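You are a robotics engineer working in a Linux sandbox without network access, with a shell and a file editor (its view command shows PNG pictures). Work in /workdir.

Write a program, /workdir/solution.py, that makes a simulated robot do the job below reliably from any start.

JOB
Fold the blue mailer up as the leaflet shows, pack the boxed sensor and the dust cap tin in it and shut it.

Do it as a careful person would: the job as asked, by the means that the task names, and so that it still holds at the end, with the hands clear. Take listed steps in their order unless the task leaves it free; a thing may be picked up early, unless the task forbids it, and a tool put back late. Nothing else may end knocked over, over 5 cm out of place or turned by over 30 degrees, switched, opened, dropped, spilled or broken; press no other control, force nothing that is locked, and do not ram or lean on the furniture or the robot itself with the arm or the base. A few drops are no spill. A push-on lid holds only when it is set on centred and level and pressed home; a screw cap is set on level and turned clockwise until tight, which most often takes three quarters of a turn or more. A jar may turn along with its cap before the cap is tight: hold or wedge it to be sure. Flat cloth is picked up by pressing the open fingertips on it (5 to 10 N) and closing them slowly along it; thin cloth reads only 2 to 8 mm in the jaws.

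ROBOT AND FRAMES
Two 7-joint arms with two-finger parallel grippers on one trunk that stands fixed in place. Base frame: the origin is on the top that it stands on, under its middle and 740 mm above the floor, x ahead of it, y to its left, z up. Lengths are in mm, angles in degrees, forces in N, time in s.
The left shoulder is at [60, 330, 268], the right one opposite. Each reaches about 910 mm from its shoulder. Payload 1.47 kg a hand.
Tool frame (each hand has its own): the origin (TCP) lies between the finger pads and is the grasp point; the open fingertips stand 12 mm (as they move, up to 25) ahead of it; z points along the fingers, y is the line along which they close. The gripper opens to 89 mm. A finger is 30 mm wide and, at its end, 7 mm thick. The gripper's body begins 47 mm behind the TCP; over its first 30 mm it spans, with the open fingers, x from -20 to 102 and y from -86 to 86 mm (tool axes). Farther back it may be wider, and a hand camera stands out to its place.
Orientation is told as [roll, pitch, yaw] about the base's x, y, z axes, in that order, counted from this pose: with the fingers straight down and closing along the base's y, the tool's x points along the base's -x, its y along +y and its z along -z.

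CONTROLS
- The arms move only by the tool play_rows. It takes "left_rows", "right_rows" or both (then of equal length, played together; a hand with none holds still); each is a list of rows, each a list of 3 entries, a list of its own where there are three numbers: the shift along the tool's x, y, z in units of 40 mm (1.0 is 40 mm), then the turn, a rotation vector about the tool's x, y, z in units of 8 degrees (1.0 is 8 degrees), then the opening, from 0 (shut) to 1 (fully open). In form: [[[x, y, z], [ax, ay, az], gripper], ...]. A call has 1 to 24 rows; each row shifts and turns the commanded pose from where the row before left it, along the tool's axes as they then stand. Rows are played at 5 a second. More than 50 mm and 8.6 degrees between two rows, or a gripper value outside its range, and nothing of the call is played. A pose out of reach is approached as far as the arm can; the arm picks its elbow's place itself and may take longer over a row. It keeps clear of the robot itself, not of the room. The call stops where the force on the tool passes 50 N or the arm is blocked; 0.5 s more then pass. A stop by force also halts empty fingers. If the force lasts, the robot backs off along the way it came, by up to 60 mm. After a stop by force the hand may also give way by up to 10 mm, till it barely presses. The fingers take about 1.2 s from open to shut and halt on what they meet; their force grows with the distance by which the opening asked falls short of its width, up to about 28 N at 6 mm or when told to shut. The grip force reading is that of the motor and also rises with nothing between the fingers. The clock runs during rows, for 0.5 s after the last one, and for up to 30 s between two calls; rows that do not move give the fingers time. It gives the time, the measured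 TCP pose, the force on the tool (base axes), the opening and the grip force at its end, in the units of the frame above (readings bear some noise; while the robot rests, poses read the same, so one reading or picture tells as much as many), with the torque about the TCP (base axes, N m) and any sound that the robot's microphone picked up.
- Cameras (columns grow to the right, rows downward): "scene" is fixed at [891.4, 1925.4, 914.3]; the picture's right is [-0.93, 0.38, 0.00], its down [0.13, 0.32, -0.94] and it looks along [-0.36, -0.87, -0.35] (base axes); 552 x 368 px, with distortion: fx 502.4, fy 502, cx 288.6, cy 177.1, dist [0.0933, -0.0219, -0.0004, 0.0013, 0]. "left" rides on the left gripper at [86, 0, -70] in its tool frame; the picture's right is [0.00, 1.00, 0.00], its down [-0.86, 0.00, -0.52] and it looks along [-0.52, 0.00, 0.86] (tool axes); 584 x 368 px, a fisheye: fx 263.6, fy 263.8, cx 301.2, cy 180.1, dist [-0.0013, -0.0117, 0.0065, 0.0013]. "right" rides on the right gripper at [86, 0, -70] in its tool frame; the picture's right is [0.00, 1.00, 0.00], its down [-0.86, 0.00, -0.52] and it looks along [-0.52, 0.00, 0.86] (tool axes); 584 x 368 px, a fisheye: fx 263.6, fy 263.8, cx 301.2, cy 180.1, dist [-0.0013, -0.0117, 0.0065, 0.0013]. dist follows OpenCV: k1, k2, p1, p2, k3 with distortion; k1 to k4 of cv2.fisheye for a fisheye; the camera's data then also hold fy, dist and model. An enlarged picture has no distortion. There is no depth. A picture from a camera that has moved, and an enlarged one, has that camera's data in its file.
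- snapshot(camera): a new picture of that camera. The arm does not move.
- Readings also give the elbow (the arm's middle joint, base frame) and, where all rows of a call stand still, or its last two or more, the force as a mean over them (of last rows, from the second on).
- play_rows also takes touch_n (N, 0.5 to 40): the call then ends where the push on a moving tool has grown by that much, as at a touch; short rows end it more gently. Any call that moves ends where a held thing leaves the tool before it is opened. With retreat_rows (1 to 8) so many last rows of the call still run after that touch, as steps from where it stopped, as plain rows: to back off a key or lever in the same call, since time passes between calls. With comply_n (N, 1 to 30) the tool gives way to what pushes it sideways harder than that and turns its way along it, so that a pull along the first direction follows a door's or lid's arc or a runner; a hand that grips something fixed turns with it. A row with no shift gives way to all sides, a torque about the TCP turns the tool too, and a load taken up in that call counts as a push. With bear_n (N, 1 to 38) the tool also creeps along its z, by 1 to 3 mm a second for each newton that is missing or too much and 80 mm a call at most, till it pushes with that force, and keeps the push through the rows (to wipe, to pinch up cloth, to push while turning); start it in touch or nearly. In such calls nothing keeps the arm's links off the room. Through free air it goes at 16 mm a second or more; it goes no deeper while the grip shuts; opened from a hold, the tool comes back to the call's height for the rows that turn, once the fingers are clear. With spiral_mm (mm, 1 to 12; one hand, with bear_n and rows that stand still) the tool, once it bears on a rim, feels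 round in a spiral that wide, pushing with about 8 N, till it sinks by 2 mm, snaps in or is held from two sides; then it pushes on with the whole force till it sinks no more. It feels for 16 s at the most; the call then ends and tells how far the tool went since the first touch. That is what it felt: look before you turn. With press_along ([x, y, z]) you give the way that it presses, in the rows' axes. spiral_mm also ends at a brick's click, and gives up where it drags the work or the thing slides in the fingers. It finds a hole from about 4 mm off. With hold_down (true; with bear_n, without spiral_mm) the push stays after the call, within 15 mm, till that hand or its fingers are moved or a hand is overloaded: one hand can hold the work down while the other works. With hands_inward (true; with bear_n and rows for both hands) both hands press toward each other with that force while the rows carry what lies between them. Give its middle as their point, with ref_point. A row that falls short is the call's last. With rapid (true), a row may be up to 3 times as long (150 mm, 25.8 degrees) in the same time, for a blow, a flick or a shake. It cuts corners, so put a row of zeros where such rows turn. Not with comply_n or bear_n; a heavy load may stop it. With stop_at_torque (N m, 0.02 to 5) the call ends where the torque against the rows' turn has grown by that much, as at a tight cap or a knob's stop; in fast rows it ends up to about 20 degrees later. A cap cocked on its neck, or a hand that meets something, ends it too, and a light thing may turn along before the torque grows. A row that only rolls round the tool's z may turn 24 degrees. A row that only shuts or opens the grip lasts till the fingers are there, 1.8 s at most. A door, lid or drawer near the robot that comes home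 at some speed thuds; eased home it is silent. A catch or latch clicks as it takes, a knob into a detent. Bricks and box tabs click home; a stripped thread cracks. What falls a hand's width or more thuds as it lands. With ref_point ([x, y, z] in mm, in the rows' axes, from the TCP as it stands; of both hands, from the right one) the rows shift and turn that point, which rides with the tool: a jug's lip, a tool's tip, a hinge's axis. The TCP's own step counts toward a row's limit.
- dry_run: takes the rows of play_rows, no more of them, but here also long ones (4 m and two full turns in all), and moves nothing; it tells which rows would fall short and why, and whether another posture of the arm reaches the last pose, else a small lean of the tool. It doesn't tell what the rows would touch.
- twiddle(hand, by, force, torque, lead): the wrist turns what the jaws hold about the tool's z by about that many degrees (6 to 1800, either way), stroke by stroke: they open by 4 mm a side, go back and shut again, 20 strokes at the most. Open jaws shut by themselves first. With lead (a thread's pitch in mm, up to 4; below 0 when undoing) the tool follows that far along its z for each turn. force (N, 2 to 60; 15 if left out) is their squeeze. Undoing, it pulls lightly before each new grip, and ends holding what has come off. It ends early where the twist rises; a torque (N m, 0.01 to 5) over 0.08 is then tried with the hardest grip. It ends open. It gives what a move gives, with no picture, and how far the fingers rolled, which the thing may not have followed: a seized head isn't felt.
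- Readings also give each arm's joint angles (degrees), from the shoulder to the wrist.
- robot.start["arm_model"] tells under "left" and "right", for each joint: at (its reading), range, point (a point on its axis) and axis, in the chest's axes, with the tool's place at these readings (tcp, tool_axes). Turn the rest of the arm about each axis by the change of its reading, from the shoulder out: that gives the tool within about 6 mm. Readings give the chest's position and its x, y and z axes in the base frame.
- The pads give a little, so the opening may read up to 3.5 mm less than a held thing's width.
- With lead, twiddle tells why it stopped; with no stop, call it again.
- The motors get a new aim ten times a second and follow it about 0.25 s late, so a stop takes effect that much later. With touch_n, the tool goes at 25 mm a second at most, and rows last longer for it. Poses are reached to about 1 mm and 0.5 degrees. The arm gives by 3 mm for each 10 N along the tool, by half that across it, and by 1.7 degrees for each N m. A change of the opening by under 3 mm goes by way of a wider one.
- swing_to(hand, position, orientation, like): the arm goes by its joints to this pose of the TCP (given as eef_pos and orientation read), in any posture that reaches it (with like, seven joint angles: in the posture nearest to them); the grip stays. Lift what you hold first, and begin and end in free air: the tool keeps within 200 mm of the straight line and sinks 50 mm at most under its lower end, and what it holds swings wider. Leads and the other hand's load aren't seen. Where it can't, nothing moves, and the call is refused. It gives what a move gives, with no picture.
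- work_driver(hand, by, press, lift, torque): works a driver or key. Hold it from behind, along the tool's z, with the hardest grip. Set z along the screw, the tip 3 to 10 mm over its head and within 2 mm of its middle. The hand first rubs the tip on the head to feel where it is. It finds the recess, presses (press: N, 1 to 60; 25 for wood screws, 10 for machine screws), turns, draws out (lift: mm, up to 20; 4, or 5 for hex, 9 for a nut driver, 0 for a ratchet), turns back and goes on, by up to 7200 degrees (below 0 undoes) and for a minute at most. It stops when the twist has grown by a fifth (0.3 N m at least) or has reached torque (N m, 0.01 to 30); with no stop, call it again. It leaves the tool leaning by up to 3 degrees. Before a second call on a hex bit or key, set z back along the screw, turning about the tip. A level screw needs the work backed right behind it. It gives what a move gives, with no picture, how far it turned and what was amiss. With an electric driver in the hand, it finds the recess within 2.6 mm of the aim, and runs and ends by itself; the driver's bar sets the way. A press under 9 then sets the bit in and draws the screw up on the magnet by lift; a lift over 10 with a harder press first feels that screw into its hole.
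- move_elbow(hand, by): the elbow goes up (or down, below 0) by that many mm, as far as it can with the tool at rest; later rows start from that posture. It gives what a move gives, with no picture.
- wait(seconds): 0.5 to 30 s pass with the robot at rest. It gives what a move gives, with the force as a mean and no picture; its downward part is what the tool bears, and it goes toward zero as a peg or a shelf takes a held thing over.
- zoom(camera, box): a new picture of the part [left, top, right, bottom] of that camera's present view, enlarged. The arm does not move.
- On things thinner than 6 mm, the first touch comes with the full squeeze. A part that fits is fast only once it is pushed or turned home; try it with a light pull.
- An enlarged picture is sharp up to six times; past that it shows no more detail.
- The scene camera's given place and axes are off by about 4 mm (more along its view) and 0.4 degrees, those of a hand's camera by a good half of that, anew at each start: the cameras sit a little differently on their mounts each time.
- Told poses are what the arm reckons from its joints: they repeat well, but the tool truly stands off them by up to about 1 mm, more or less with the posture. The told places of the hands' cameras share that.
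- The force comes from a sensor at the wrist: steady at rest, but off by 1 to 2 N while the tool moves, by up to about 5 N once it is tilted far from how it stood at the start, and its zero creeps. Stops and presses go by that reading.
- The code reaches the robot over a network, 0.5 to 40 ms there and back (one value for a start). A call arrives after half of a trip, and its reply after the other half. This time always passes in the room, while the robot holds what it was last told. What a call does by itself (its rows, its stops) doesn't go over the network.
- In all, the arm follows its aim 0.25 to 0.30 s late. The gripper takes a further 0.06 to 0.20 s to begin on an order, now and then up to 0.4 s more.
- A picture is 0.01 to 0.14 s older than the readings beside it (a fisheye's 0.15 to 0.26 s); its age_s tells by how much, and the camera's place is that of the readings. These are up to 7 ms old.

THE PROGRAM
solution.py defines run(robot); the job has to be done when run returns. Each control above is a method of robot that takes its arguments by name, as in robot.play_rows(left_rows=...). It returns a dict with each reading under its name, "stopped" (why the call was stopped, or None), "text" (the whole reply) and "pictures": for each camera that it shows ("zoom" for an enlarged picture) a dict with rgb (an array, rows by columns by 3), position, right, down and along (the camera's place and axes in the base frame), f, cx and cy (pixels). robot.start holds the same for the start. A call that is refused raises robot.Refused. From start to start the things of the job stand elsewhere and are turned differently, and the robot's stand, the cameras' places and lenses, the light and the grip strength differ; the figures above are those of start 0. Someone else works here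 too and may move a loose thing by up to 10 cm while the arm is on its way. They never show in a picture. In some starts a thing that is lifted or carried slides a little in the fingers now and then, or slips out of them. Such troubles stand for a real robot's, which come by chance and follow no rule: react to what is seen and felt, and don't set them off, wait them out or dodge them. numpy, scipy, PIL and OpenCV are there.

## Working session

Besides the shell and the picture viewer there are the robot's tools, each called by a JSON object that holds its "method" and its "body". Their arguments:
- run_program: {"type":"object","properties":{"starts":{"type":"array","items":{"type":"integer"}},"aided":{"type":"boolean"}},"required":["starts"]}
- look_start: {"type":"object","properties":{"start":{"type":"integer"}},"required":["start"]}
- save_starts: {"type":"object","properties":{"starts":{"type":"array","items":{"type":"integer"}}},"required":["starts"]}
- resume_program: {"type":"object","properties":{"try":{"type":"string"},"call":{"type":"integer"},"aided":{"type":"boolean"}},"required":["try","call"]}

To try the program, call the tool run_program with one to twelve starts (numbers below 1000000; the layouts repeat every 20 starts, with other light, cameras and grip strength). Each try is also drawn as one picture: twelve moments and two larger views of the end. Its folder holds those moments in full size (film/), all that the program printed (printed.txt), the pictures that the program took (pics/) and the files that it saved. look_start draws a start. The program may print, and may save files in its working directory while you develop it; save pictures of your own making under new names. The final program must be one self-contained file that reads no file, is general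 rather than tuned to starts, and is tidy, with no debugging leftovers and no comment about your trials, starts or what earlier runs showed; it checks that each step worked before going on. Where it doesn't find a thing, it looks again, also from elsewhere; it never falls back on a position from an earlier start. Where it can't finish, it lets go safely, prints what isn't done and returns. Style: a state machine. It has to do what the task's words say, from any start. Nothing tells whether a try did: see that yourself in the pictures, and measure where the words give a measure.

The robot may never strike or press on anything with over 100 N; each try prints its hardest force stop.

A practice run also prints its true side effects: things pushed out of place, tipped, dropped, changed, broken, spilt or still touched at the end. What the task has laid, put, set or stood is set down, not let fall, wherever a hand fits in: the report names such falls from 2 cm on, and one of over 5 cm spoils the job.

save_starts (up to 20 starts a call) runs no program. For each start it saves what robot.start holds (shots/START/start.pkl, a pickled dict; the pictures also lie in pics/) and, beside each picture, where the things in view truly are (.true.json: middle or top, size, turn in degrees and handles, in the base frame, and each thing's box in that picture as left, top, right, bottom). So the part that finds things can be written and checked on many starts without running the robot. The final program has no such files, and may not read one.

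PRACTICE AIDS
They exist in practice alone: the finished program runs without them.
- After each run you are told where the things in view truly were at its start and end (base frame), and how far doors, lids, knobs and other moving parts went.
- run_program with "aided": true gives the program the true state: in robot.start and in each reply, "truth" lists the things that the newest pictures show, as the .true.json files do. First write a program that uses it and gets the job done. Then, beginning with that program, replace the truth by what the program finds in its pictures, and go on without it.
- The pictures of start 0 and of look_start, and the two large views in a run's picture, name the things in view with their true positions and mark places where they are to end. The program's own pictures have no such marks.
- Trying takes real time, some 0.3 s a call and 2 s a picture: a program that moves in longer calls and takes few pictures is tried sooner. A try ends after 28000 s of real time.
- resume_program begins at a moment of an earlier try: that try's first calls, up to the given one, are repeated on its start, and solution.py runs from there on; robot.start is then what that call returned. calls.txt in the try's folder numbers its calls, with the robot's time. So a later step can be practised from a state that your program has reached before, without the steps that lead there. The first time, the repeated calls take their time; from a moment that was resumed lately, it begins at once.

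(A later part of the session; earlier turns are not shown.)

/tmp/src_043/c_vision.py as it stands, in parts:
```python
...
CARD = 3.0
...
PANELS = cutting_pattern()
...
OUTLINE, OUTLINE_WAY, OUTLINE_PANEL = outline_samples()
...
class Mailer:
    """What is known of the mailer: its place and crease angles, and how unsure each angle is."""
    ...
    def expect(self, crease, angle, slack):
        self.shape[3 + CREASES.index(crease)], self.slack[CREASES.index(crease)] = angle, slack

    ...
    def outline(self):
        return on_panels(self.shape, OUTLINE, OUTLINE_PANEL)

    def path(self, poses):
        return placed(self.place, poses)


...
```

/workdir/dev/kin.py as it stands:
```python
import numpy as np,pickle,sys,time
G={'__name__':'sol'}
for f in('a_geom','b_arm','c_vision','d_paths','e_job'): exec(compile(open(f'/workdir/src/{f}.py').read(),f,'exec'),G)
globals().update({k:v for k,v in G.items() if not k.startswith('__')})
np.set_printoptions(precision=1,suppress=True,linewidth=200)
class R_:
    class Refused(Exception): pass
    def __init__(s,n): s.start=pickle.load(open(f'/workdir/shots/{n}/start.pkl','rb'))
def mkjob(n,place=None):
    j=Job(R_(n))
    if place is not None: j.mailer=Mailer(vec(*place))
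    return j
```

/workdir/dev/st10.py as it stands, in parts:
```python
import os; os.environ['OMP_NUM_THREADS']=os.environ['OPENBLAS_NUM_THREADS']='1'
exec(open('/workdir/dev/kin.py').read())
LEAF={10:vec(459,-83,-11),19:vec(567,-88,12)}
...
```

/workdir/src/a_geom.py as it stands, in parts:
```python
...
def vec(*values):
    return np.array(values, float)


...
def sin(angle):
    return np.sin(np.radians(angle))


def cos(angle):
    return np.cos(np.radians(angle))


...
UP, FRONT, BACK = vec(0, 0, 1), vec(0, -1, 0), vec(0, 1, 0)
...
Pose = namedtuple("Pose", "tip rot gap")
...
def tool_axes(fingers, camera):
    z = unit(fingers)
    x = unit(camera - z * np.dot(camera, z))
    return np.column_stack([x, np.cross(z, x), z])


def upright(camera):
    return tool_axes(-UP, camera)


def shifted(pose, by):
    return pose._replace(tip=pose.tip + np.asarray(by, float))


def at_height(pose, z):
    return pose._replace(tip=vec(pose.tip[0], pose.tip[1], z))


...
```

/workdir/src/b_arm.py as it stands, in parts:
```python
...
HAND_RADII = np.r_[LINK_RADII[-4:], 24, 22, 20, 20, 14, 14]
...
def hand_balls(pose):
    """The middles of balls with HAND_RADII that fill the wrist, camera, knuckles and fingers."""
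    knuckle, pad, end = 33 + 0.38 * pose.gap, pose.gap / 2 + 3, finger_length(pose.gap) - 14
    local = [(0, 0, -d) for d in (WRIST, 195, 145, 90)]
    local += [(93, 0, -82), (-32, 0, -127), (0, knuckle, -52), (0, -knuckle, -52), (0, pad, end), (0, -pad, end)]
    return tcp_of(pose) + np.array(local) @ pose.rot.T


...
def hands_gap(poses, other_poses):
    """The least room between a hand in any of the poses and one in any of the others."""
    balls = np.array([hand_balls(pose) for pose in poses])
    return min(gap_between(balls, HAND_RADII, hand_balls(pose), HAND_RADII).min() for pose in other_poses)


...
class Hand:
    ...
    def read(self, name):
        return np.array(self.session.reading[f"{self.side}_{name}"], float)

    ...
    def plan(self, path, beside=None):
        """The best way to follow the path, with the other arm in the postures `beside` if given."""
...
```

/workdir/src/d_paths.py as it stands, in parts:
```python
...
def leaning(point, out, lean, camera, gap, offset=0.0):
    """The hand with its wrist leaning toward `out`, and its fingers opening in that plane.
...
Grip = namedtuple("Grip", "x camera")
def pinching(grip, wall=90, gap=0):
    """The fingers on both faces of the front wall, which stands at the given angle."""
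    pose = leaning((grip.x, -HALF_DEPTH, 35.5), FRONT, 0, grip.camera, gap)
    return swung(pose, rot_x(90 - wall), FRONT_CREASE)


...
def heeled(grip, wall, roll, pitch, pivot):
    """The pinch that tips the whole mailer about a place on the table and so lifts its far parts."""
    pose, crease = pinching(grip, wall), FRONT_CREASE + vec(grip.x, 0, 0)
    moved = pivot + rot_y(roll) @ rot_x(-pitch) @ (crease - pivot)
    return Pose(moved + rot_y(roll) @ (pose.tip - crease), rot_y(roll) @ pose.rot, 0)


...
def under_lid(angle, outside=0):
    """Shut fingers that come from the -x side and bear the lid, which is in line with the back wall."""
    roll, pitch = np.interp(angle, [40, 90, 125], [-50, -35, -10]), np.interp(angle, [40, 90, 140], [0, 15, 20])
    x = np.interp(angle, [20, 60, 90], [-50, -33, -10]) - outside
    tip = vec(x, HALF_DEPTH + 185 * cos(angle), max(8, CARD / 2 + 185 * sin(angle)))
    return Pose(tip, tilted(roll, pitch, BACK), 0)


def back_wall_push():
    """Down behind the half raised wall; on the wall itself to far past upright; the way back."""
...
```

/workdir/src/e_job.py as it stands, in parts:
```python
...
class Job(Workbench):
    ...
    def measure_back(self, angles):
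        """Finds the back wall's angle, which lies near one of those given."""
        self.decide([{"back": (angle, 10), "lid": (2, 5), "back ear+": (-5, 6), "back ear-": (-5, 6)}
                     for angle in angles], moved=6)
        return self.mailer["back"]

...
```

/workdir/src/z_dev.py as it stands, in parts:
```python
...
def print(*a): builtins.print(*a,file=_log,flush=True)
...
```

```bash
cd /workdir; cat > dev/st_hold.py <<'E'
import os; os.environ['OMP_NUM_THREADS']=os.environ['OPENBLAS_NUM_THREADS']='1'
exec(open('/workdir/dev/kin.py').read())
def swept(angles):
    pts=[]
    for a in angles:
        m=Mailer(vec(0,0,0)); m.expect('back',a,0); m.expect('front',85,0)
        keep=np.isin(OUTLINE_PANEL,[list(PANELS).index(n) for n in PANELS if n not in('floor',) and n[:3] not in('out','top','inn')])
        o=m.outline(); pts.append(o[keep])
        # fill faces
        for nme in('back','lid','tuck','wing+','back ear+'):
            f=o[OUTLINE_PANEL==list(PANELS).index(nme)]; c=f.mean(0); pts+= [c+(f[::2]-c)*t for t in(0.3,0.65)]
    return np.vstack(pts)
S=swept(range(0,146,5))
def clear(pose,S):
    b=hand_balls(pose); R=HAND_RADII.copy(); R[3]=42
    return (np.linalg.norm(b[:,None]-S,axis=-1)-R[:,None]).min()
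behind,push,back=back_wall_push()
lever=[under_lid(0,100),under_lid(0)]+[under_lid(a) for a in range(10,131,20)]+behind+push
j=mkjob(3); g=Grip(-40,-1)
cur=leaning((198,0,CARD+5),(1,0,0),8,-1,0); print('current',clear(cur,S),hands_gap([cur],lever))
floor=Pose(vec(0,10,8),upright((-1,0,0)),0)
for place in [(275,110,185),(290,110,185),(305,110,185),(290,90,185),(290,130,185),(290,110,175),(290,110,195),(305,90,175),(305,90,190)]:
    m=Mailer(vec(*place)); lp=j.right.plan(m.path(lever)); 
    base=[pinching(g),pinching(g,146),pinching(g),heeled(g,80,17,11,vec(60,271,0)),shifted(floor,(-10,-25,64)),floor,at_height(floor,110)]
    bp=j.left.plan(m.path(base)); cp=j.left.plan(m.path(base+[at_height(cur,110),cur]))
    print(place,'lever',round(lp.score),'base',round(bp.score),None if bp.postures is None else bp.postures[-1].round(),'cur',round(cp.score),None if cp.postures is None else cp.postures[-1].round(),flush=True)
    res=[]
    for x,y,az,lean,cam in product((170,185,200),(0,30),(0,60,-60),(0,10,20),(-150,-135,-120,-90,90,135)):
        if lean==0 and az: continue
        out=vec(cos(az),sin(az),0); p=Pose(vec(x,y,8),tool_axes(-(sin(lean)*out+cos(lean)*UP),vec(cos(cam),sin(cam),0)),0)
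        c=clear(p,S)
        if c<6 or hands_gap([p],lever)<10: continue
        pl=j.left.plan(m.path(base[-1:]+[at_height(p,110),p]))
        if pl.score>0: res.append((round(pl.score),round(c),(x,y,az,lean,cam),pl.postures[-1].round().tolist()))
    res.sort(key=lambda r:-r[0])
    for r in res[:6]: print('   ',r)
E
nohup python3 dev/st_hold.py > /tmp/st_hold.txt 2>&1 &
```

```text
(no output)
```

{"method": "resume_program", "body": {"try": "065_start34", "call": 156, "aided": true}}

```text
start 34: the program ran to its end; ended at 328 s after 66 calls; force stops 0; side effects: none; picture: runs/066_start34/film.png
truly, at the start (base frame, mm): blue mailer middle [147.0, 163.0, 2.0], turned 59.0 degrees; boxed sensor middle [189.0, -192.0, 10.0], turned 147.0 degrees; blue mailer inside top [144.0, 165.0, 3.0], turned 59.0 degrees; dust cap tin middle [99.0, 9.0, 12.0], turned 115.0 degrees; blue mailer right inner wall middle [243.0, 323.0, 2.0], turned to 0.0 degrees (shut 90.0, open 0.0); blue mailer right wall top middle [226.0, 295.0, 2.0], turned to 0.0 degrees (shut 90.0, open 0.0); blue mailer right front ear middle [274.0, 214.0, 2.0], turned to -0.0 degrees (shut 90.0, open 0.0); blue mailer right outer wall middle [208.0, 266.0, 2.0], turned to -0.0 degrees (shut 90.0, open 0.0); blue mailer right back ear middle [132.0, 299.0, 2.0], turned to 0.0 degrees (shut 90.0, open 0.0); blue mailer front wall middle [219.0, 121.0, 2.0], turned to 0.0 degrees (shut 90.0, open 0.0); blue mailer left front ear middle [163.0, 28.0, 2.0], turned to -0.0 degrees (shut 90.0, open 0.0)
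truly, at the end (base frame, mm): blue mailer middle [272.0, 112.0, 2.0], turned -177.0 degrees; boxed sensor middle [298.0, -279.0, 10.0], turned 180.0 degrees; blue mailer inside top [272.0, 108.0, 3.0], turned -177.0 degrees; dust cap tin middle [291.0, -371.0, 9.0], turned 117.0 degrees; blue mailer right lid wing middle [175.0, 50.0, 115.0], turned to 0.8 degrees (shut 90.0, open 0.0); blue mailer right inner wall middle [86.0, 104.0, 2.0], turned to 0.4 degrees (shut 90.0, open 0.0); blue mailer right wall top middle [119.0, 105.0, 2.0], turned to -0.4 degrees (shut 90.0, open 0.0); blue mailer right back ear middle [166.0, 47.0, 30.0], turned to -12.5 degrees (shut 90.0, open 0.0); blue mailer right front ear middle [161.0, 166.0, 30.0], turned to -7.1 degrees (shut 90.0, open 0.0); blue mailer right outer wall middle [153.0, 107.0, 2.0], turned to 0.0 degrees (shut 90.0, open 0.0); blue mailer lid middle [274.0, 54.0, 114.0], turned to 0.9 degrees (shut 90.0, open 0.0); blue mailer tuck flap middle [274.0, 53.0, 193.0], turned to 1.3 degrees (shut 90.0, open 0.0); blue mailer back wall middle [274.0, 57.0, 32.0], turned to 87.5 degrees (shut 90.0, open 0.0); blue mailer front wall middle [269.0, 168.0, 32.0], turned to 85.6 degrees (shut 90.0, open 0.0); blue mailer left lid wing middle [373.0, 59.0, 115.0], turned to 0.2 degrees (shut 90.0, open 0.0); blue mailer left back ear middle [382.0, 57.0, 30.0], turned to -12.5 degrees (shut 90.0, open 0.0)
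truly, parts that move: blue mailer right inner wall turns from 90 (shut) to 0 (open) degrees: 0 at the start, 0 to 0.5 on the way, 0.4 at the end; blue mailer right wall top turns from 90 (shut) to 0 (open) degrees: 0 at the start, -0.5 to 0.2 on the way, -0.4 at the end; blue mailer right front ear turns from 90 (shut) to 0 (open) degrees: -0 at the start, -18.5 to -0 on the way, -7.1 at the end; blue mailer right outer wall turns from 90 (shut) to 0 (open) degrees: -0 at the start, -0 to 0.9 on the way, 0 at the end; blue mailer right back ear turns from 90 (shut) to 0 (open) degrees: 0 at the start, -27.5 to 0.2 on the way, -12.5 at the end; blue mailer front wall turns from 90 (shut) to 0 (open) degrees: 0 at the start, 0 to 144.6 on the way, 85.6 at the end; blue mailer left front ear turns from 90 (shut) to 0 (open) degrees: -0 at the start, -18.5 to -0 on the way, -7.1 at the end; blue mailer left outer wall turns from 90 (shut) to 0 (open) degrees: -0 at the start, -0.9 to 0.7 on the way, -0 at the end
```

```bash
cd /workdir; cut -c1-190 runs/066_start34/log.txt | head -70; cat /tmp/st_hold.txt
```

```text
== raise the back wall call156 t225.3 real281
    t230.7 n8 l F[-0. -0. -0.] p[-37.4 -56.   60.7] g2.7 q[ 22. -14.  13. 163.   6.  30.  34.] r F[-1. -1. -0.] p[-168.3  239.1   24.3] g0.0 q
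    t232.9 n8 l F[ 0.  0. -1.] p[  2.6 -59.6 145.1] g2.7 q[ 29. -58.  18. 179.  16.  40.  35.] r F[-1. -1. -0.] p[-168.3  239.5   24.2] g0.0 q
    t234.3 n4 l F[ 0.  0. -1.] p[  2.6 -59.4 145.1] g2.7 q[ 29. -58.  18. 179.  16.  40.  35.] r F[-1. -1. -1.] p[-68.2 239.9  24.2] g0.0 q
   <.move(entry[1:], rest=1) F[-1. -1. -1.] O[ 0.  0. -1.] g0 z9> t234 [ 257.  103. -175.] tilt19 f70 fe+-7 fe--7
    t235.7 n4 l F[ 1.  0. -1.] p[-37.  -65.6  59.5] g3.3 q[ 28. -17.   2. 169.  22.  24.  15.] r F[-1. -1. -1.] p[-68.5 239.8  24.1] g0.0 q
    t237.3 n2 l F[-0. -0. -0.] p[-37.2 -65.6  59.5] g24.0 q[ 28. -17.   2. 168.  22.  24.  16.] r F[-1. -1. -1.] p[-68.3 239.8  24.1] g0.0 q
    t239.5 n8 l F[-0.  0.  1.] p[ 0.6 11.  33. ] g0.0 q[ 24.  -4.  23. 160.   4.  23.  48.] r F[-1. -1. -1.] p[-68.4 239.9  24. ] g0.0 q
   <r.move(self.mailer.path([Pose F[-0.  0.  1.] O[-1. -1. -1.] g0 z8> t240 [ 273.  109. -176.] tilt5 f86 b4 l3
    t240.9 n4 l F[ 0. -0.  2.] p[-0.1 11.1 27.8] g0.0 q[ 24.  -2.  23. 160.   3.  22.  49.] r F[-1. -1. -1.] p[-68.3 239.7  23.9] g0.0 q
    t242.3 n4 l F[ 3. -4. 15.] p[ 0.3 11.1 27.1] g0.0 q[ 24.  -2.  23. 160.   2.  22.  50.] r F[-1. -0. -1.] p[-68.3 239.8  24. ] g0.0 q
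    t243.5 n3 l F[ 5. -7. 22.] p[ 0.3 11.2 27. ] g0.0 q[ 24.  -2.  23. 160.   2.  22.  50.] r F[-1. -0. -1.] p[-68.3 239.8  24. ] g0.0 q
    t244.7 n3 l F[ 4. -4. 20.] p[ 0.3 11.1 27. ] g0.0 q[ 24.  -2.  23. 160.   3.  22.  49.] r F[-1. -0. -1.] p[-68.3 239.8  24. ] g0.0 q
    t245.9 n3 l F[ 3. -2. 19.] p[ 0.3 11.  27. ] g0.0 q[ 24.  -2.  23. 160.   3.  22.  49.] r F[-1. -0. -1.] p[-68.4 239.9  24. ] g0.0 q
    t247.1 n3 l F[ 2. -2. 20.] p[ 0.3 11.  27. ] g0.0 q[ 24.  -2.  23. 160.   3.  21.  49.] r F[-1. -0. -1.] p[-68.4 239.9  24. ] g0.0 q
    t248.3 n3 l F[ 1. -4. 23.] p[ 0.3 11.  27. ] g0.0 q[ 24.  -2.  24. 160.   3.  21.  49.] r F[-2. -0. -1.] p[-68.4 239.9  24. ] g0.0 q
    t249.5 n3 l F[ 0. -3. 22.] p[ 0.4 11.  27. ] g0.0 q[ 24.  -2.  23. 160.   3.  21.  49.] r F[-1. -0. -1.] p[-68.4 239.9  24.1] g0.0 q
    t250.7 n3 l F[ 2.  1. 22.] p[ 0.4 10.9 27. ] g0.0 q[ 24.  -2.  23. 160.   3.  21.  49.] r F[-2.  0. -1.] p[-68.4 239.9  24.1] g0.0 q
   <r.bear(HOLD_FORCE - 5, 0 * UP F[ 2.  1. 22.] O[-2.  0. -1.] g0 z2> t251 [ 274.  109. -176.] b8 l6
    t251.9 n3 l F[ 2.  0. 22.] p[ 0.4 10.9 27. ] g0.0 q[ 24.  -2.  23. 160.   3.  21.  49.] r F[-2. -1. -2.] p[-69.3 236.8  50. ] g0.0 q
   <(lift, step=9,#0 F[-2. -1. -2.] O[ 2.  0. 22.] g0> t252  b14 l10
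    t253.3 n4 l F[ 2.  1. 22.] p[ 0.4 11.  27. ] g0.0 q[ 24.  -2.  23. 160.   3.  21.  49.] r F[-3.  0. -1.] p[-69.3 228.4  81.4] g0.0 q
   <(lift, step=9,#1 F[-3.  0. -1.] O[ 2.  1. 22.] g0> t253  b22 t2
    t254.8 n4 l F[ 2.  1. 21.] p[ 0.4 10.9 27. ] g0.0 q[ 24.  -2.  23. 160.   3.  21.  49.] r F[-2. -0. -2.] p[-64.7 214.6 110.2] g0.0 q
   <(lift, step=9,#2 F[-2. -0. -2.] O[ 2.  1. 21.] g0> t255 [ 274.  109. -177.] b31 l12
    t256.2 n4 l F[ 2.  1. 21.] p[ 0.6 11.  27. ] g0.0 q[ 24.  -2.  24. 160.   3.  21.  49.] r F[-4. -1. -2.] p[-60.6 196.2 136.5] g0.0 q
   <(lift, step=9,#3 F[-4. -1. -2.] O[ 2.  1. 21.] g0> t256  b42
    t257.6 n4 l F[ 3.  1. 22.] p[ 0.7 11.1 27. ] g0.0 q[ 24.  -2.  24. 160.   3.  21.  49.] r F[-4.  0. -1.] p[-56.4 174.6 161.1] g0.0 q
   <(lift, step=9,#4 F[-4.  0. -1.] O[ 3.  1. 22.] g0> t258 [ 273.  109. -177.] b51
    t259.0 n4 l F[ 3.  1. 22.] p[ 0.6 11.1 27. ] g0.0 q[ 24.  -2.  24. 160.   3.  21.  49.] r F[-1. -0. -1.] p[-49.5 148.8 180. ] g0.0 q
   <(lift, step=9,#5 F[-1. -0. -1.] O[ 3.  1. 22.] g0> t259  b60 l10
    t260.9 n6 l F[ 3.  1. 22.] p[ 0.6 11.  27. ] g0.0 q[ 24.  -2.  24. 160.   3.  21.  49.] r F[-0. -0. -1.] p[-41.6 121.1 193.7] g0.0 q
   <(lift, step=9,#6 F[-0. -0. -1.] O[ 3.  1. 22.] g0> t261  b69
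    t262.7 n6 l F[ 3.  1. 22.] p[ 0.6 11.  27. ] g0.0 q[ 24.  -2.  24. 160.   3.  21.  49.] r F[-1. -1. -1.] p[-65.6 218.  104.4] g0.0 q
   <.move(self.mailer.path([under F[-1. -1. -1.] O[ 3.  1. 22.] g0 z89> t263  b36 l2
    t263.6 n1 l F[-0.  0. -0.] p[ 4.   5.8 37.9] g0.0 q[ 25.  -6.  23. 161.   6.  24.  47.] r F[-1. -1. -1.] p[-65.3 217.8 104.5] g0.0 q
   <r.move([shifted(holder.pose,  F[-0.  0. -0.] O[-1. -1. -1.] g0 z13> t264 [ 273.  110. -178.] 
  L1 t277 [273. 111. 183.] err[-0.5  0.4  0.5] ag0.62 o53967 d0.9 f84/86 b34/35 l4/2 fe+-7/-7 fe--7 be--5/0
  L2 t277 [272. 110. 182.] err[-0.4  1.2  0.3] ag0.61 o54070 d0.8 
  L3 t291 [272. 111. 183.] err[-0.5  0.3  0.6] ag0.67 o72295 d0.3 b64/64
  L4 t291 [272. 111. 183.] err[-0.5  0.3  0.6] ag0.69 o72484 d0.3 
  L5 t325 [273. 113. 183.] err[-1.1 -1.   0.2] ag0.46 o40655 d0.5 b35/88 l0/1 be+1/-12 be--2/-12
  L6 t325 [272. 112. 183.] err[-0.5 -0.4  0. ] ag0.70 o65289 d0.4 b86/88 be+-9/-12 be--14/-12
  L7 t325 [273. 112. 183.] err[-0.5 -0.3 -0. ] ag0.70 o65324 d0.4 
  L8 t328 [272. 112. 183.] err[-0.5 -0.5  0. ] ag0.71 o65413 d0.4 fe+-0/-7
== fold the left ears call222 t328.0 real475
end t 328.0 real 475
current 28.26289696899385 114.25011959204906
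(275, 110, 185) lever 24 base 5 [ -1. -32.  48. 154.  30.  53.  28.] cur 2 [ 48. -27.  59. 173.  34.  28. 167.]
    (25, 8, (170, 0, 60, 10, -120), [44.0, -16.0, 44.0, 167.0, 11.0, 34.0, 141.0])
    (21, 17, (185, 0, 60, 10, -120), [45.0, -16.0, 47.0, 167.0, 14.0, 34.0, 143.0])
    (21, 13, (185, 0, 60, 10, 90), [78.0, -12.0, 9.0, 167.0, -5.0, 34.0, 6.0])
    (18, 8, (170, 30, 0, 10, 90), [71.0, -12.0, 15.0, 169.0, -18.0, 24.0, 17.0])
    (18, 11, (185, 30, 0, 0, -90), [35.0, -19.0, 58.0, 168.0, 37.0, 28.0, 152.0])
    (18, 11, (185, 30, 0, 0, 90), [81.0, -12.0, 2.0, 170.0, 1.0, 23.0, -3.0])
(290, 110, 185) lever 25 base 8 [ 78. -24. -34. 153. -17.  48.  64.] cur 6 [ 47. -25.  55. 174.  30.  27. 166.]
    (25, 8, (170, 0, 60, 10, -120), [44.0, -15.0, 40.0, 167.0, 7.0, 33.0, 141.0])
    (25, 8, (170, 0, 60, 20, 90), [73.0, -4.0, 11.0, 159.0, -14.0, 43.0, 12.0])
    (25, 17, (185, 0, 60, 10, -120), [45.0, -15.0, 43.0, 167.0, 10.0, 34.0, 142.0])
    (25, 13, (185, 0, 60, 10, 90), [76.0, -12.0, 7.0, 167.0, -7.0, 33.0, 5.0])
    (25, 11, (185, 30, 0, 0, -90), [31.0, -19.0, 59.0, 167.0, 37.0, 28.0, 149.0])
    (24, 8, (170, 30, 0, 10, 90), [80.0, -11.0, 0.0, 169.0, -25.0, 24.0, 19.0])
(305, 110, 185) lever 25 base 12 [-11. -29.  54. 150.  30.  52.  25.] cur 10 [ 41. -26.  58. 173.  34.  27. 160.]
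    (25, 8, (170, 0, 60, 10, -120), [44.0, -13.0, 36.0, 167.0, 3.0, 32.0, 141.0])
    (25, 8, (170, 0, 60, 20, 90), [72.0, -4.0, 9.0, 158.0, -16.0, 43.0, 10.0])
    (25, 8, (170, 30, 0, 10, 90), [69.0, -11.0, 9.0, 169.0, -22.0, 22.0, 13.0])
    (25, 20, (170, 30, 0, 20, 90), [63.0, -9.0, 22.0, 167.0, -39.0, 27.0, 35.0])
    (25, 11, (170, 30, 60, 20, 90), [72.0, 1.0, 10.0, 152.0, -16.0, 44.0, 11.0])
    (25, 17, (185, 0, 60, 10, -120), [45.0, -14.0, 38.0, 167.0, 6.0, 33.0, 142.0])
(290, 90, 185) lever 25 base 12 [ 83. -21. -36. 151. -17.  48.  65.] cur 6 [ 40. -22.  60. 170.  26.  25. 168.]
    (25, 8, (170, 0, 60, 10, -120), [48.0, -9.0, 35.0, 163.0, -0.0, 33.0, 147.0])
    (22, 12, (185, 0, 0, 0, -120), [40.0, -18.0, 49.0, 170.0, 32.0, 26.0, 123.0])
    (22, 17, (185, 0, 60, 10, -120), [49.0, -10.0, 37.0, 163.0, 2.0, 33.0, 148.0])
    (22, 21, (200, 0, 0, 0, -120), [42.0, -19.0, 51.0, 170.0, 35.0, 27.0, 125.0])
    (22, 20, (200, 0, 0, 0, -90), [36.0, -22.0, 59.0, 169.0, 41.0, 29.0, 150.0])
    (21, 24, (185, 0, 0, 10, -120), [38.0, -22.0, 60.0, 171.0, 23.0, 24.0, 140.0])
(290, 130, 185) lever 24 base 5 [ -4. -33.  47. 155.  30.  53.  24.] cur 2 [ 49. -33.  58. 177.  41.  31. 160.]
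    (25, 11, (170, 0, 60, 20, -120), [33.0, -12.0, 53.0, 163.0, -1.0, 42.0, 150.0])
    (25, 8, (170, 0, 60, 20, 90), [70.0, -8.0, 13.0, 163.0, -13.0, 43.0, 11.0])
    (25, 11, (170, 30, 60, 20, 90), [70.0, -2.0, 14.0, 157.0, -14.0, 44.0, 12.0])
    (25, 21, (185, 0, 60, 20, 90), [72.0, -8.0, 15.0, 162.0, -11.0, 43.0, 12.0])
    (25, 17, (185, 30, 60, 10, 90), [73.0, -10.0, 10.0, 165.0, -7.0, 33.0, 4.0])
    (24, 20, (185, 0, 60, 20, -120), [35.0, -13.0, 55.0, 163.0, 2.0, 42.0, 151.0])
(290, 110, 175) lever 15 base 11 [ -4. -31.  50. 153.  29.  52.  17.] cur 1 [ 54. -39.  59. 180.  49.  34. 147.]
    (25, 11, (170, 0, 60, 20, -120), [41.0, -15.0, 48.0, 167.0, -1.0, 40.0, 143.0])
    (25, 8, (170, 0, 60, 20, 90), [75.0, -11.0, 10.0, 166.0, -16.0, 41.0, 6.0])
    (25, 20, (185, 0, 60, 20, -120), [43.0, -16.0, 50.0, 167.0, 2.0, 41.0, 144.0])
    (25, 17, (185, 30, 60, 10, 90), [78.0, -13.0, 6.0, 168.0, -10.0, 33.0, -2.0])
    (24, 11, (170, 30, 60, 20, 90), [75.0, -5.0, 11.0, 160.0, -17.0, 42.0, 7.0])
    (22, 21, (185, 0, 60, 20, 90), [77.0, -11.0, 12.0, 166.0, -14.0, 42.0, 7.0])
(290, 110, 195) lever -99 base 8 [ 78. -24. -34. 153. -17.  48.  73.] cur -3 [ 24. -25.  75. 165.  36.  30. 169.]
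    (25, 6, (170, 0, 0, 10, -135), [39.0, -15.0, 48.0, 168.0, 3.0, 24.0, 144.0])
    (25, 12, (185, 0, 0, 0, -120), [47.0, -13.0, 37.0, 168.0, 20.0, 24.0, 140.0])
    (24, 8, (170, 0, 60, 10, -120), [25.0, -10.0, 57.0, 160.0, 7.0, 34.0, 150.0])
    (23, 10, (170, 0, 0, 10, -120), [28.0, -19.0, 64.0, 168.0, 19.0, 25.0, 148.0])
    (23, 11, (170, 30, 60, 20, 90), [69.0, 7.0, 12.0, 145.0, -13.0, 47.0, 18.0])
    (23, 17, (185, 0, 60, 10, -120), [24.0, -10.0, 61.0, 160.0, 10.0, 35.0, 150.0])
(305, 90, 175) lever 20 base 19 [ -6. -24.  52. 148.  25.  50.  21.] cur 8 [ 37. -39.  70. 175.  56.  35. 137.]
    (25, 11, (170, 0, 60, 20, -120), [30.0, -11.0, 55.0, 163.0, -6.0, 39.0, 144.0])
    (25, 8, (170, 0, 60, 20, 90), [63.0, -7.0, 20.0, 162.0, -17.0, 41.0, 3.0])
    (25, 11, (170, 30, 60, 20, 90), [63.0, -2.0, 21.0, 156.0, -19.0, 42.0, 6.0])
    (25, 20, (185, 0, 60, 20, -120), [31.0, -13.0, 58.0, 163.0, -2.0, 40.0, 144.0])
    (25, 21, (185, 0, 60, 20, 90), [65.0, -8.0, 21.0, 163.0, -15.0, 41.0, 5.0])
    (25, 17, (185, 30, 60, 10, 90), [66.0, -9.0, 16.0, 164.0, -8.0, 32.0, -5.0])
(305, 90, 190) lever 25 base 16 [ 84. -19. -38. 149. -16.  47.  68.] cur 4 [ 17. -31.  81. 164.  47.  32. 155.]
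    (25, 6, (170, 0, 0, 10, -135), [44.0, -12.0, 38.0, 167.0, -7.0, 22.0, 144.0])
    (25, 10, (170, 0, 0, 10, -120), [29.0, -16.0, 57.0, 167.0, 9.0, 22.0, 148.0])
    (25, 8, (170, 0, 60, 10, -120), [32.0, -6.0, 46.0, 159.0, -1.0, 33.0, 149.0])
    (25, 8, (170, 0, 60, 20, 90), [73.0, 3.0, 7.0, 151.0, -14.0, 45.0, 14.0])
    (25, 8, (170, 30, 0, 10, 90), [71.0, -4.0, 7.0, 161.0, -23.0, 25.0, 20.0])
    (25, 11, (170, 30, 60, 20, 90), [73.0, 7.0, 8.0, 145.0, -15.0, 47.0, 14.0])
```

```bash
cd /workdir; sed -n '/== shut the lid/,$p' runs/065_start24/log.txt | cut -c1-220 | head -12; n=$(grep -m1 '== shut the lid' runs/065_start24/log.txt | sed 's/.*call\([0-9]*\).*/\1/'); sed -n "$((n-2)),$((n+14))p" runs/065_start24/calls.txt; tail -n +10 /tmp/st_hold.txt | tail -1; sed -n '/== fold the right ears/,/== pack the sensor/p' runs/065_start28/log.txt | cut -c1-200
```

```text
== shut the lid call431 t701.3 real1449
  L45 t713 [269.  82. 119.] err[ 1.1  0.4 -1.4] ag0.87 o28151 d0.4 
    STOP 716.2 stopped in row 2 (right hand): the force on the tool passed its limit  shut
Could not shut the lid: the right hand was stopped: stopped in row 2 (right hand): the force on the tool passed its limit at 50 N (the readings are from after the stop); the commanded pose is now the measured one.
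== shut the lid call442 t719.5 real1468
  L46 t724 [269.  82. 118.] err[ 1.5  0.6 -1.6] ag0.85 o28006 d0.5 o+92
  L47 t733 [269.  82. 120.] err[0.5 1.  0.5] ag0.84 o42390 d0.7 
  L48 t781 [269.  82. 120.] err[ 0.5  1.8 -0.4] ag0.93 o5542 d0.5 l90 t90
  L49 t781 [269.  82. 120.] err[ 0.5  1.8 -0.4] ag0.94 o5539 d0.5 t100
  L50 t781 [269.  81. 120.] err[ 0.5  1.9 -0.4] ag0.94 o5539 d0.5 t84
  L51 t781 [269.  81. 120.] err[ 0.4  1.9 -0.4] ag0.84 o5332 d0.5 l79
  L52 t781 [269.  82. 120.] err[ 0.6  1.9 -0.3] ag0.69 o3388 d0.5 l36 t55 w-90
429 701.3 s wait
430 701.3 s snapshot
431 701.4 s snapshot
432 702.9 s play_rows
433 705.5 s play_rows
434 709.7 s swing_to
435 711.9 s play_rows
436 713.0 s wait
437 713.0 s snapshot
438 713.0 s snapshot
439 715.2 s play_rows
440 716.2 s play_rows
441 717.3 s play_rows
442 719.5 s play_rows
443 721.1 s play_rows
444 723.1 s play_rows
445 724.1 s wait
    (25, 11, (170, 30, 60, 20, 90), [73.0, 7.0, 8.0, 145.0, -15.0, 47.0, 14.0])
== fold the right ears call245 t391.1 real825
  L26 t395 [261.  29. 110.] err[-2.   0.3  0.1] ag0.54 o111470 d0.4 b85/85 be+-12 fe-90/90 be-90/89 o-91/90 t-91/92 i-88/87
  L27 t395 [260.  29. 110.] err[-2.   1.8  0.1] ag0.57 o111308 d0.4 
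  L28 t409 [259.  30. 110.] err[-0.4  1.9  0.2] ag0.88 o61168 d0.3 
  L29 t420 [260. -29.  70.] err[ 0.3  1.1 -0.3] ag0.79 o49373 d0.2 
  L30 t449 [260. -30.  70.] err[ 0.   0.8 -0.1] ag0.62 o100007 d0.3 fe+90/94 be+91/89
== lock the right wall call279 t448.8 real950
  L31 t488 [262. -27.  70.] err[-1.   0.8 -0.5] tilt1 ag0.69 o102222 d0.3 fe+90/90
  L32 t488 [262. -27.  70.] err[-1.   0.8 -0.5] tilt1 ag0.58 o97928 d0.3 t+45 i+58
  L33 t488 [262. -26.  70.] err[-0.5  1.  -0.3] tilt1 ag0.55 o90089 d0.3 o+90 t+91 i+88
Could not lock the right wall: the side wall's tabs do not hold.
== lock the right wall call310 t497.7 real1070
  L34 t499 [262. -27.  70.] err[-0.4  0.9 -0.3] ag0.95 o78828 d0.3 o+-1 t+1 i+1
  L35 t510 [261. -27.  70.] err[-0.2  1.6 -0.1] ag0.89 o56295 d0.3 be+97
  L36 t519 [258. -29.  70.] err[ 0.4  1.  -0.1] tilt1 ag0.84 o48453 d0.3 
    STOP 542.9 stopped in row 4 (left hand): the held thing left the tool; the comman lock_side/seat_tabs
    heard 547.1  click, click
== pack the sensor call350 t556.1 real1193
```

```bash
cd /workdir; cat > /tmp/ag.py <<'E'
import re,glob,collections
# best-overlap agreement within groups of looks taken at one time
for d in sorted(glob.glob('runs/065_*')):
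    if d[-2:] in('21','23','34'): continue
    st=None; G=collections.OrderedDict()
    for l in open(d+'/log.txt'):
        if l.startswith('=='): st=l[3:].split(' call')[0]
        m=re.match(r'  L(\d+) t(\d+).*ag([\d.]+) o(-?\d+)',l)
        if m: G.setdefault((st,m[2]),[]).append((int(m[4]),float(m[3])))
    print(d[-2:],[(k[0][:14],max(v)[1]) for k,v in G.items() if len(v)>1])
E
python3 /tmp/ag.py
```

```text
22 [('raise the back', 0.46), ('raise the back', 0.72), ('raise the back', 0.91), ('shut the lid', 0.94)]
24 [('raise the back', 0.53), ('raise the back', 0.69), ('raise the back', 0.82), ('shut the lid', 0.93)]
25 [('raise the back', 0.48), ('raise the back', 0.61), ('raise the back', 0.84), ('shut the lid', 0.93)]
27 [('raise the back', 0.67), ('raise the back', 0.75), ('raise the back', 0.95), ('shut the lid', 0.89)]
28 [('raise the back', 0.58), ('raise the back', 0.6), ('raise the back', 0.85), ('fold the right', 0.54), ('lock the right', 0.69), ('shut the lid', 0.9)]
29 [('raise the back', 0.63), ('raise the back', 0.77), ('raise the back', 0.83), ('shut the lid', 0.95)]
32 [('raise the back', 0.51), ('raise the back', 0.63), ('raise the back', 0.89), ('shut the lid', 0.9)]
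35 [('raise the back', 0.57), ('raise the back', 0.68), ('raise the back', 0.83), ('shut the lid', 0.96)]
37 [('raise the back', 0.62), ('raise the back', 0.76), ('raise the back', 0.83), ('shut the lid', 0.95)]
```

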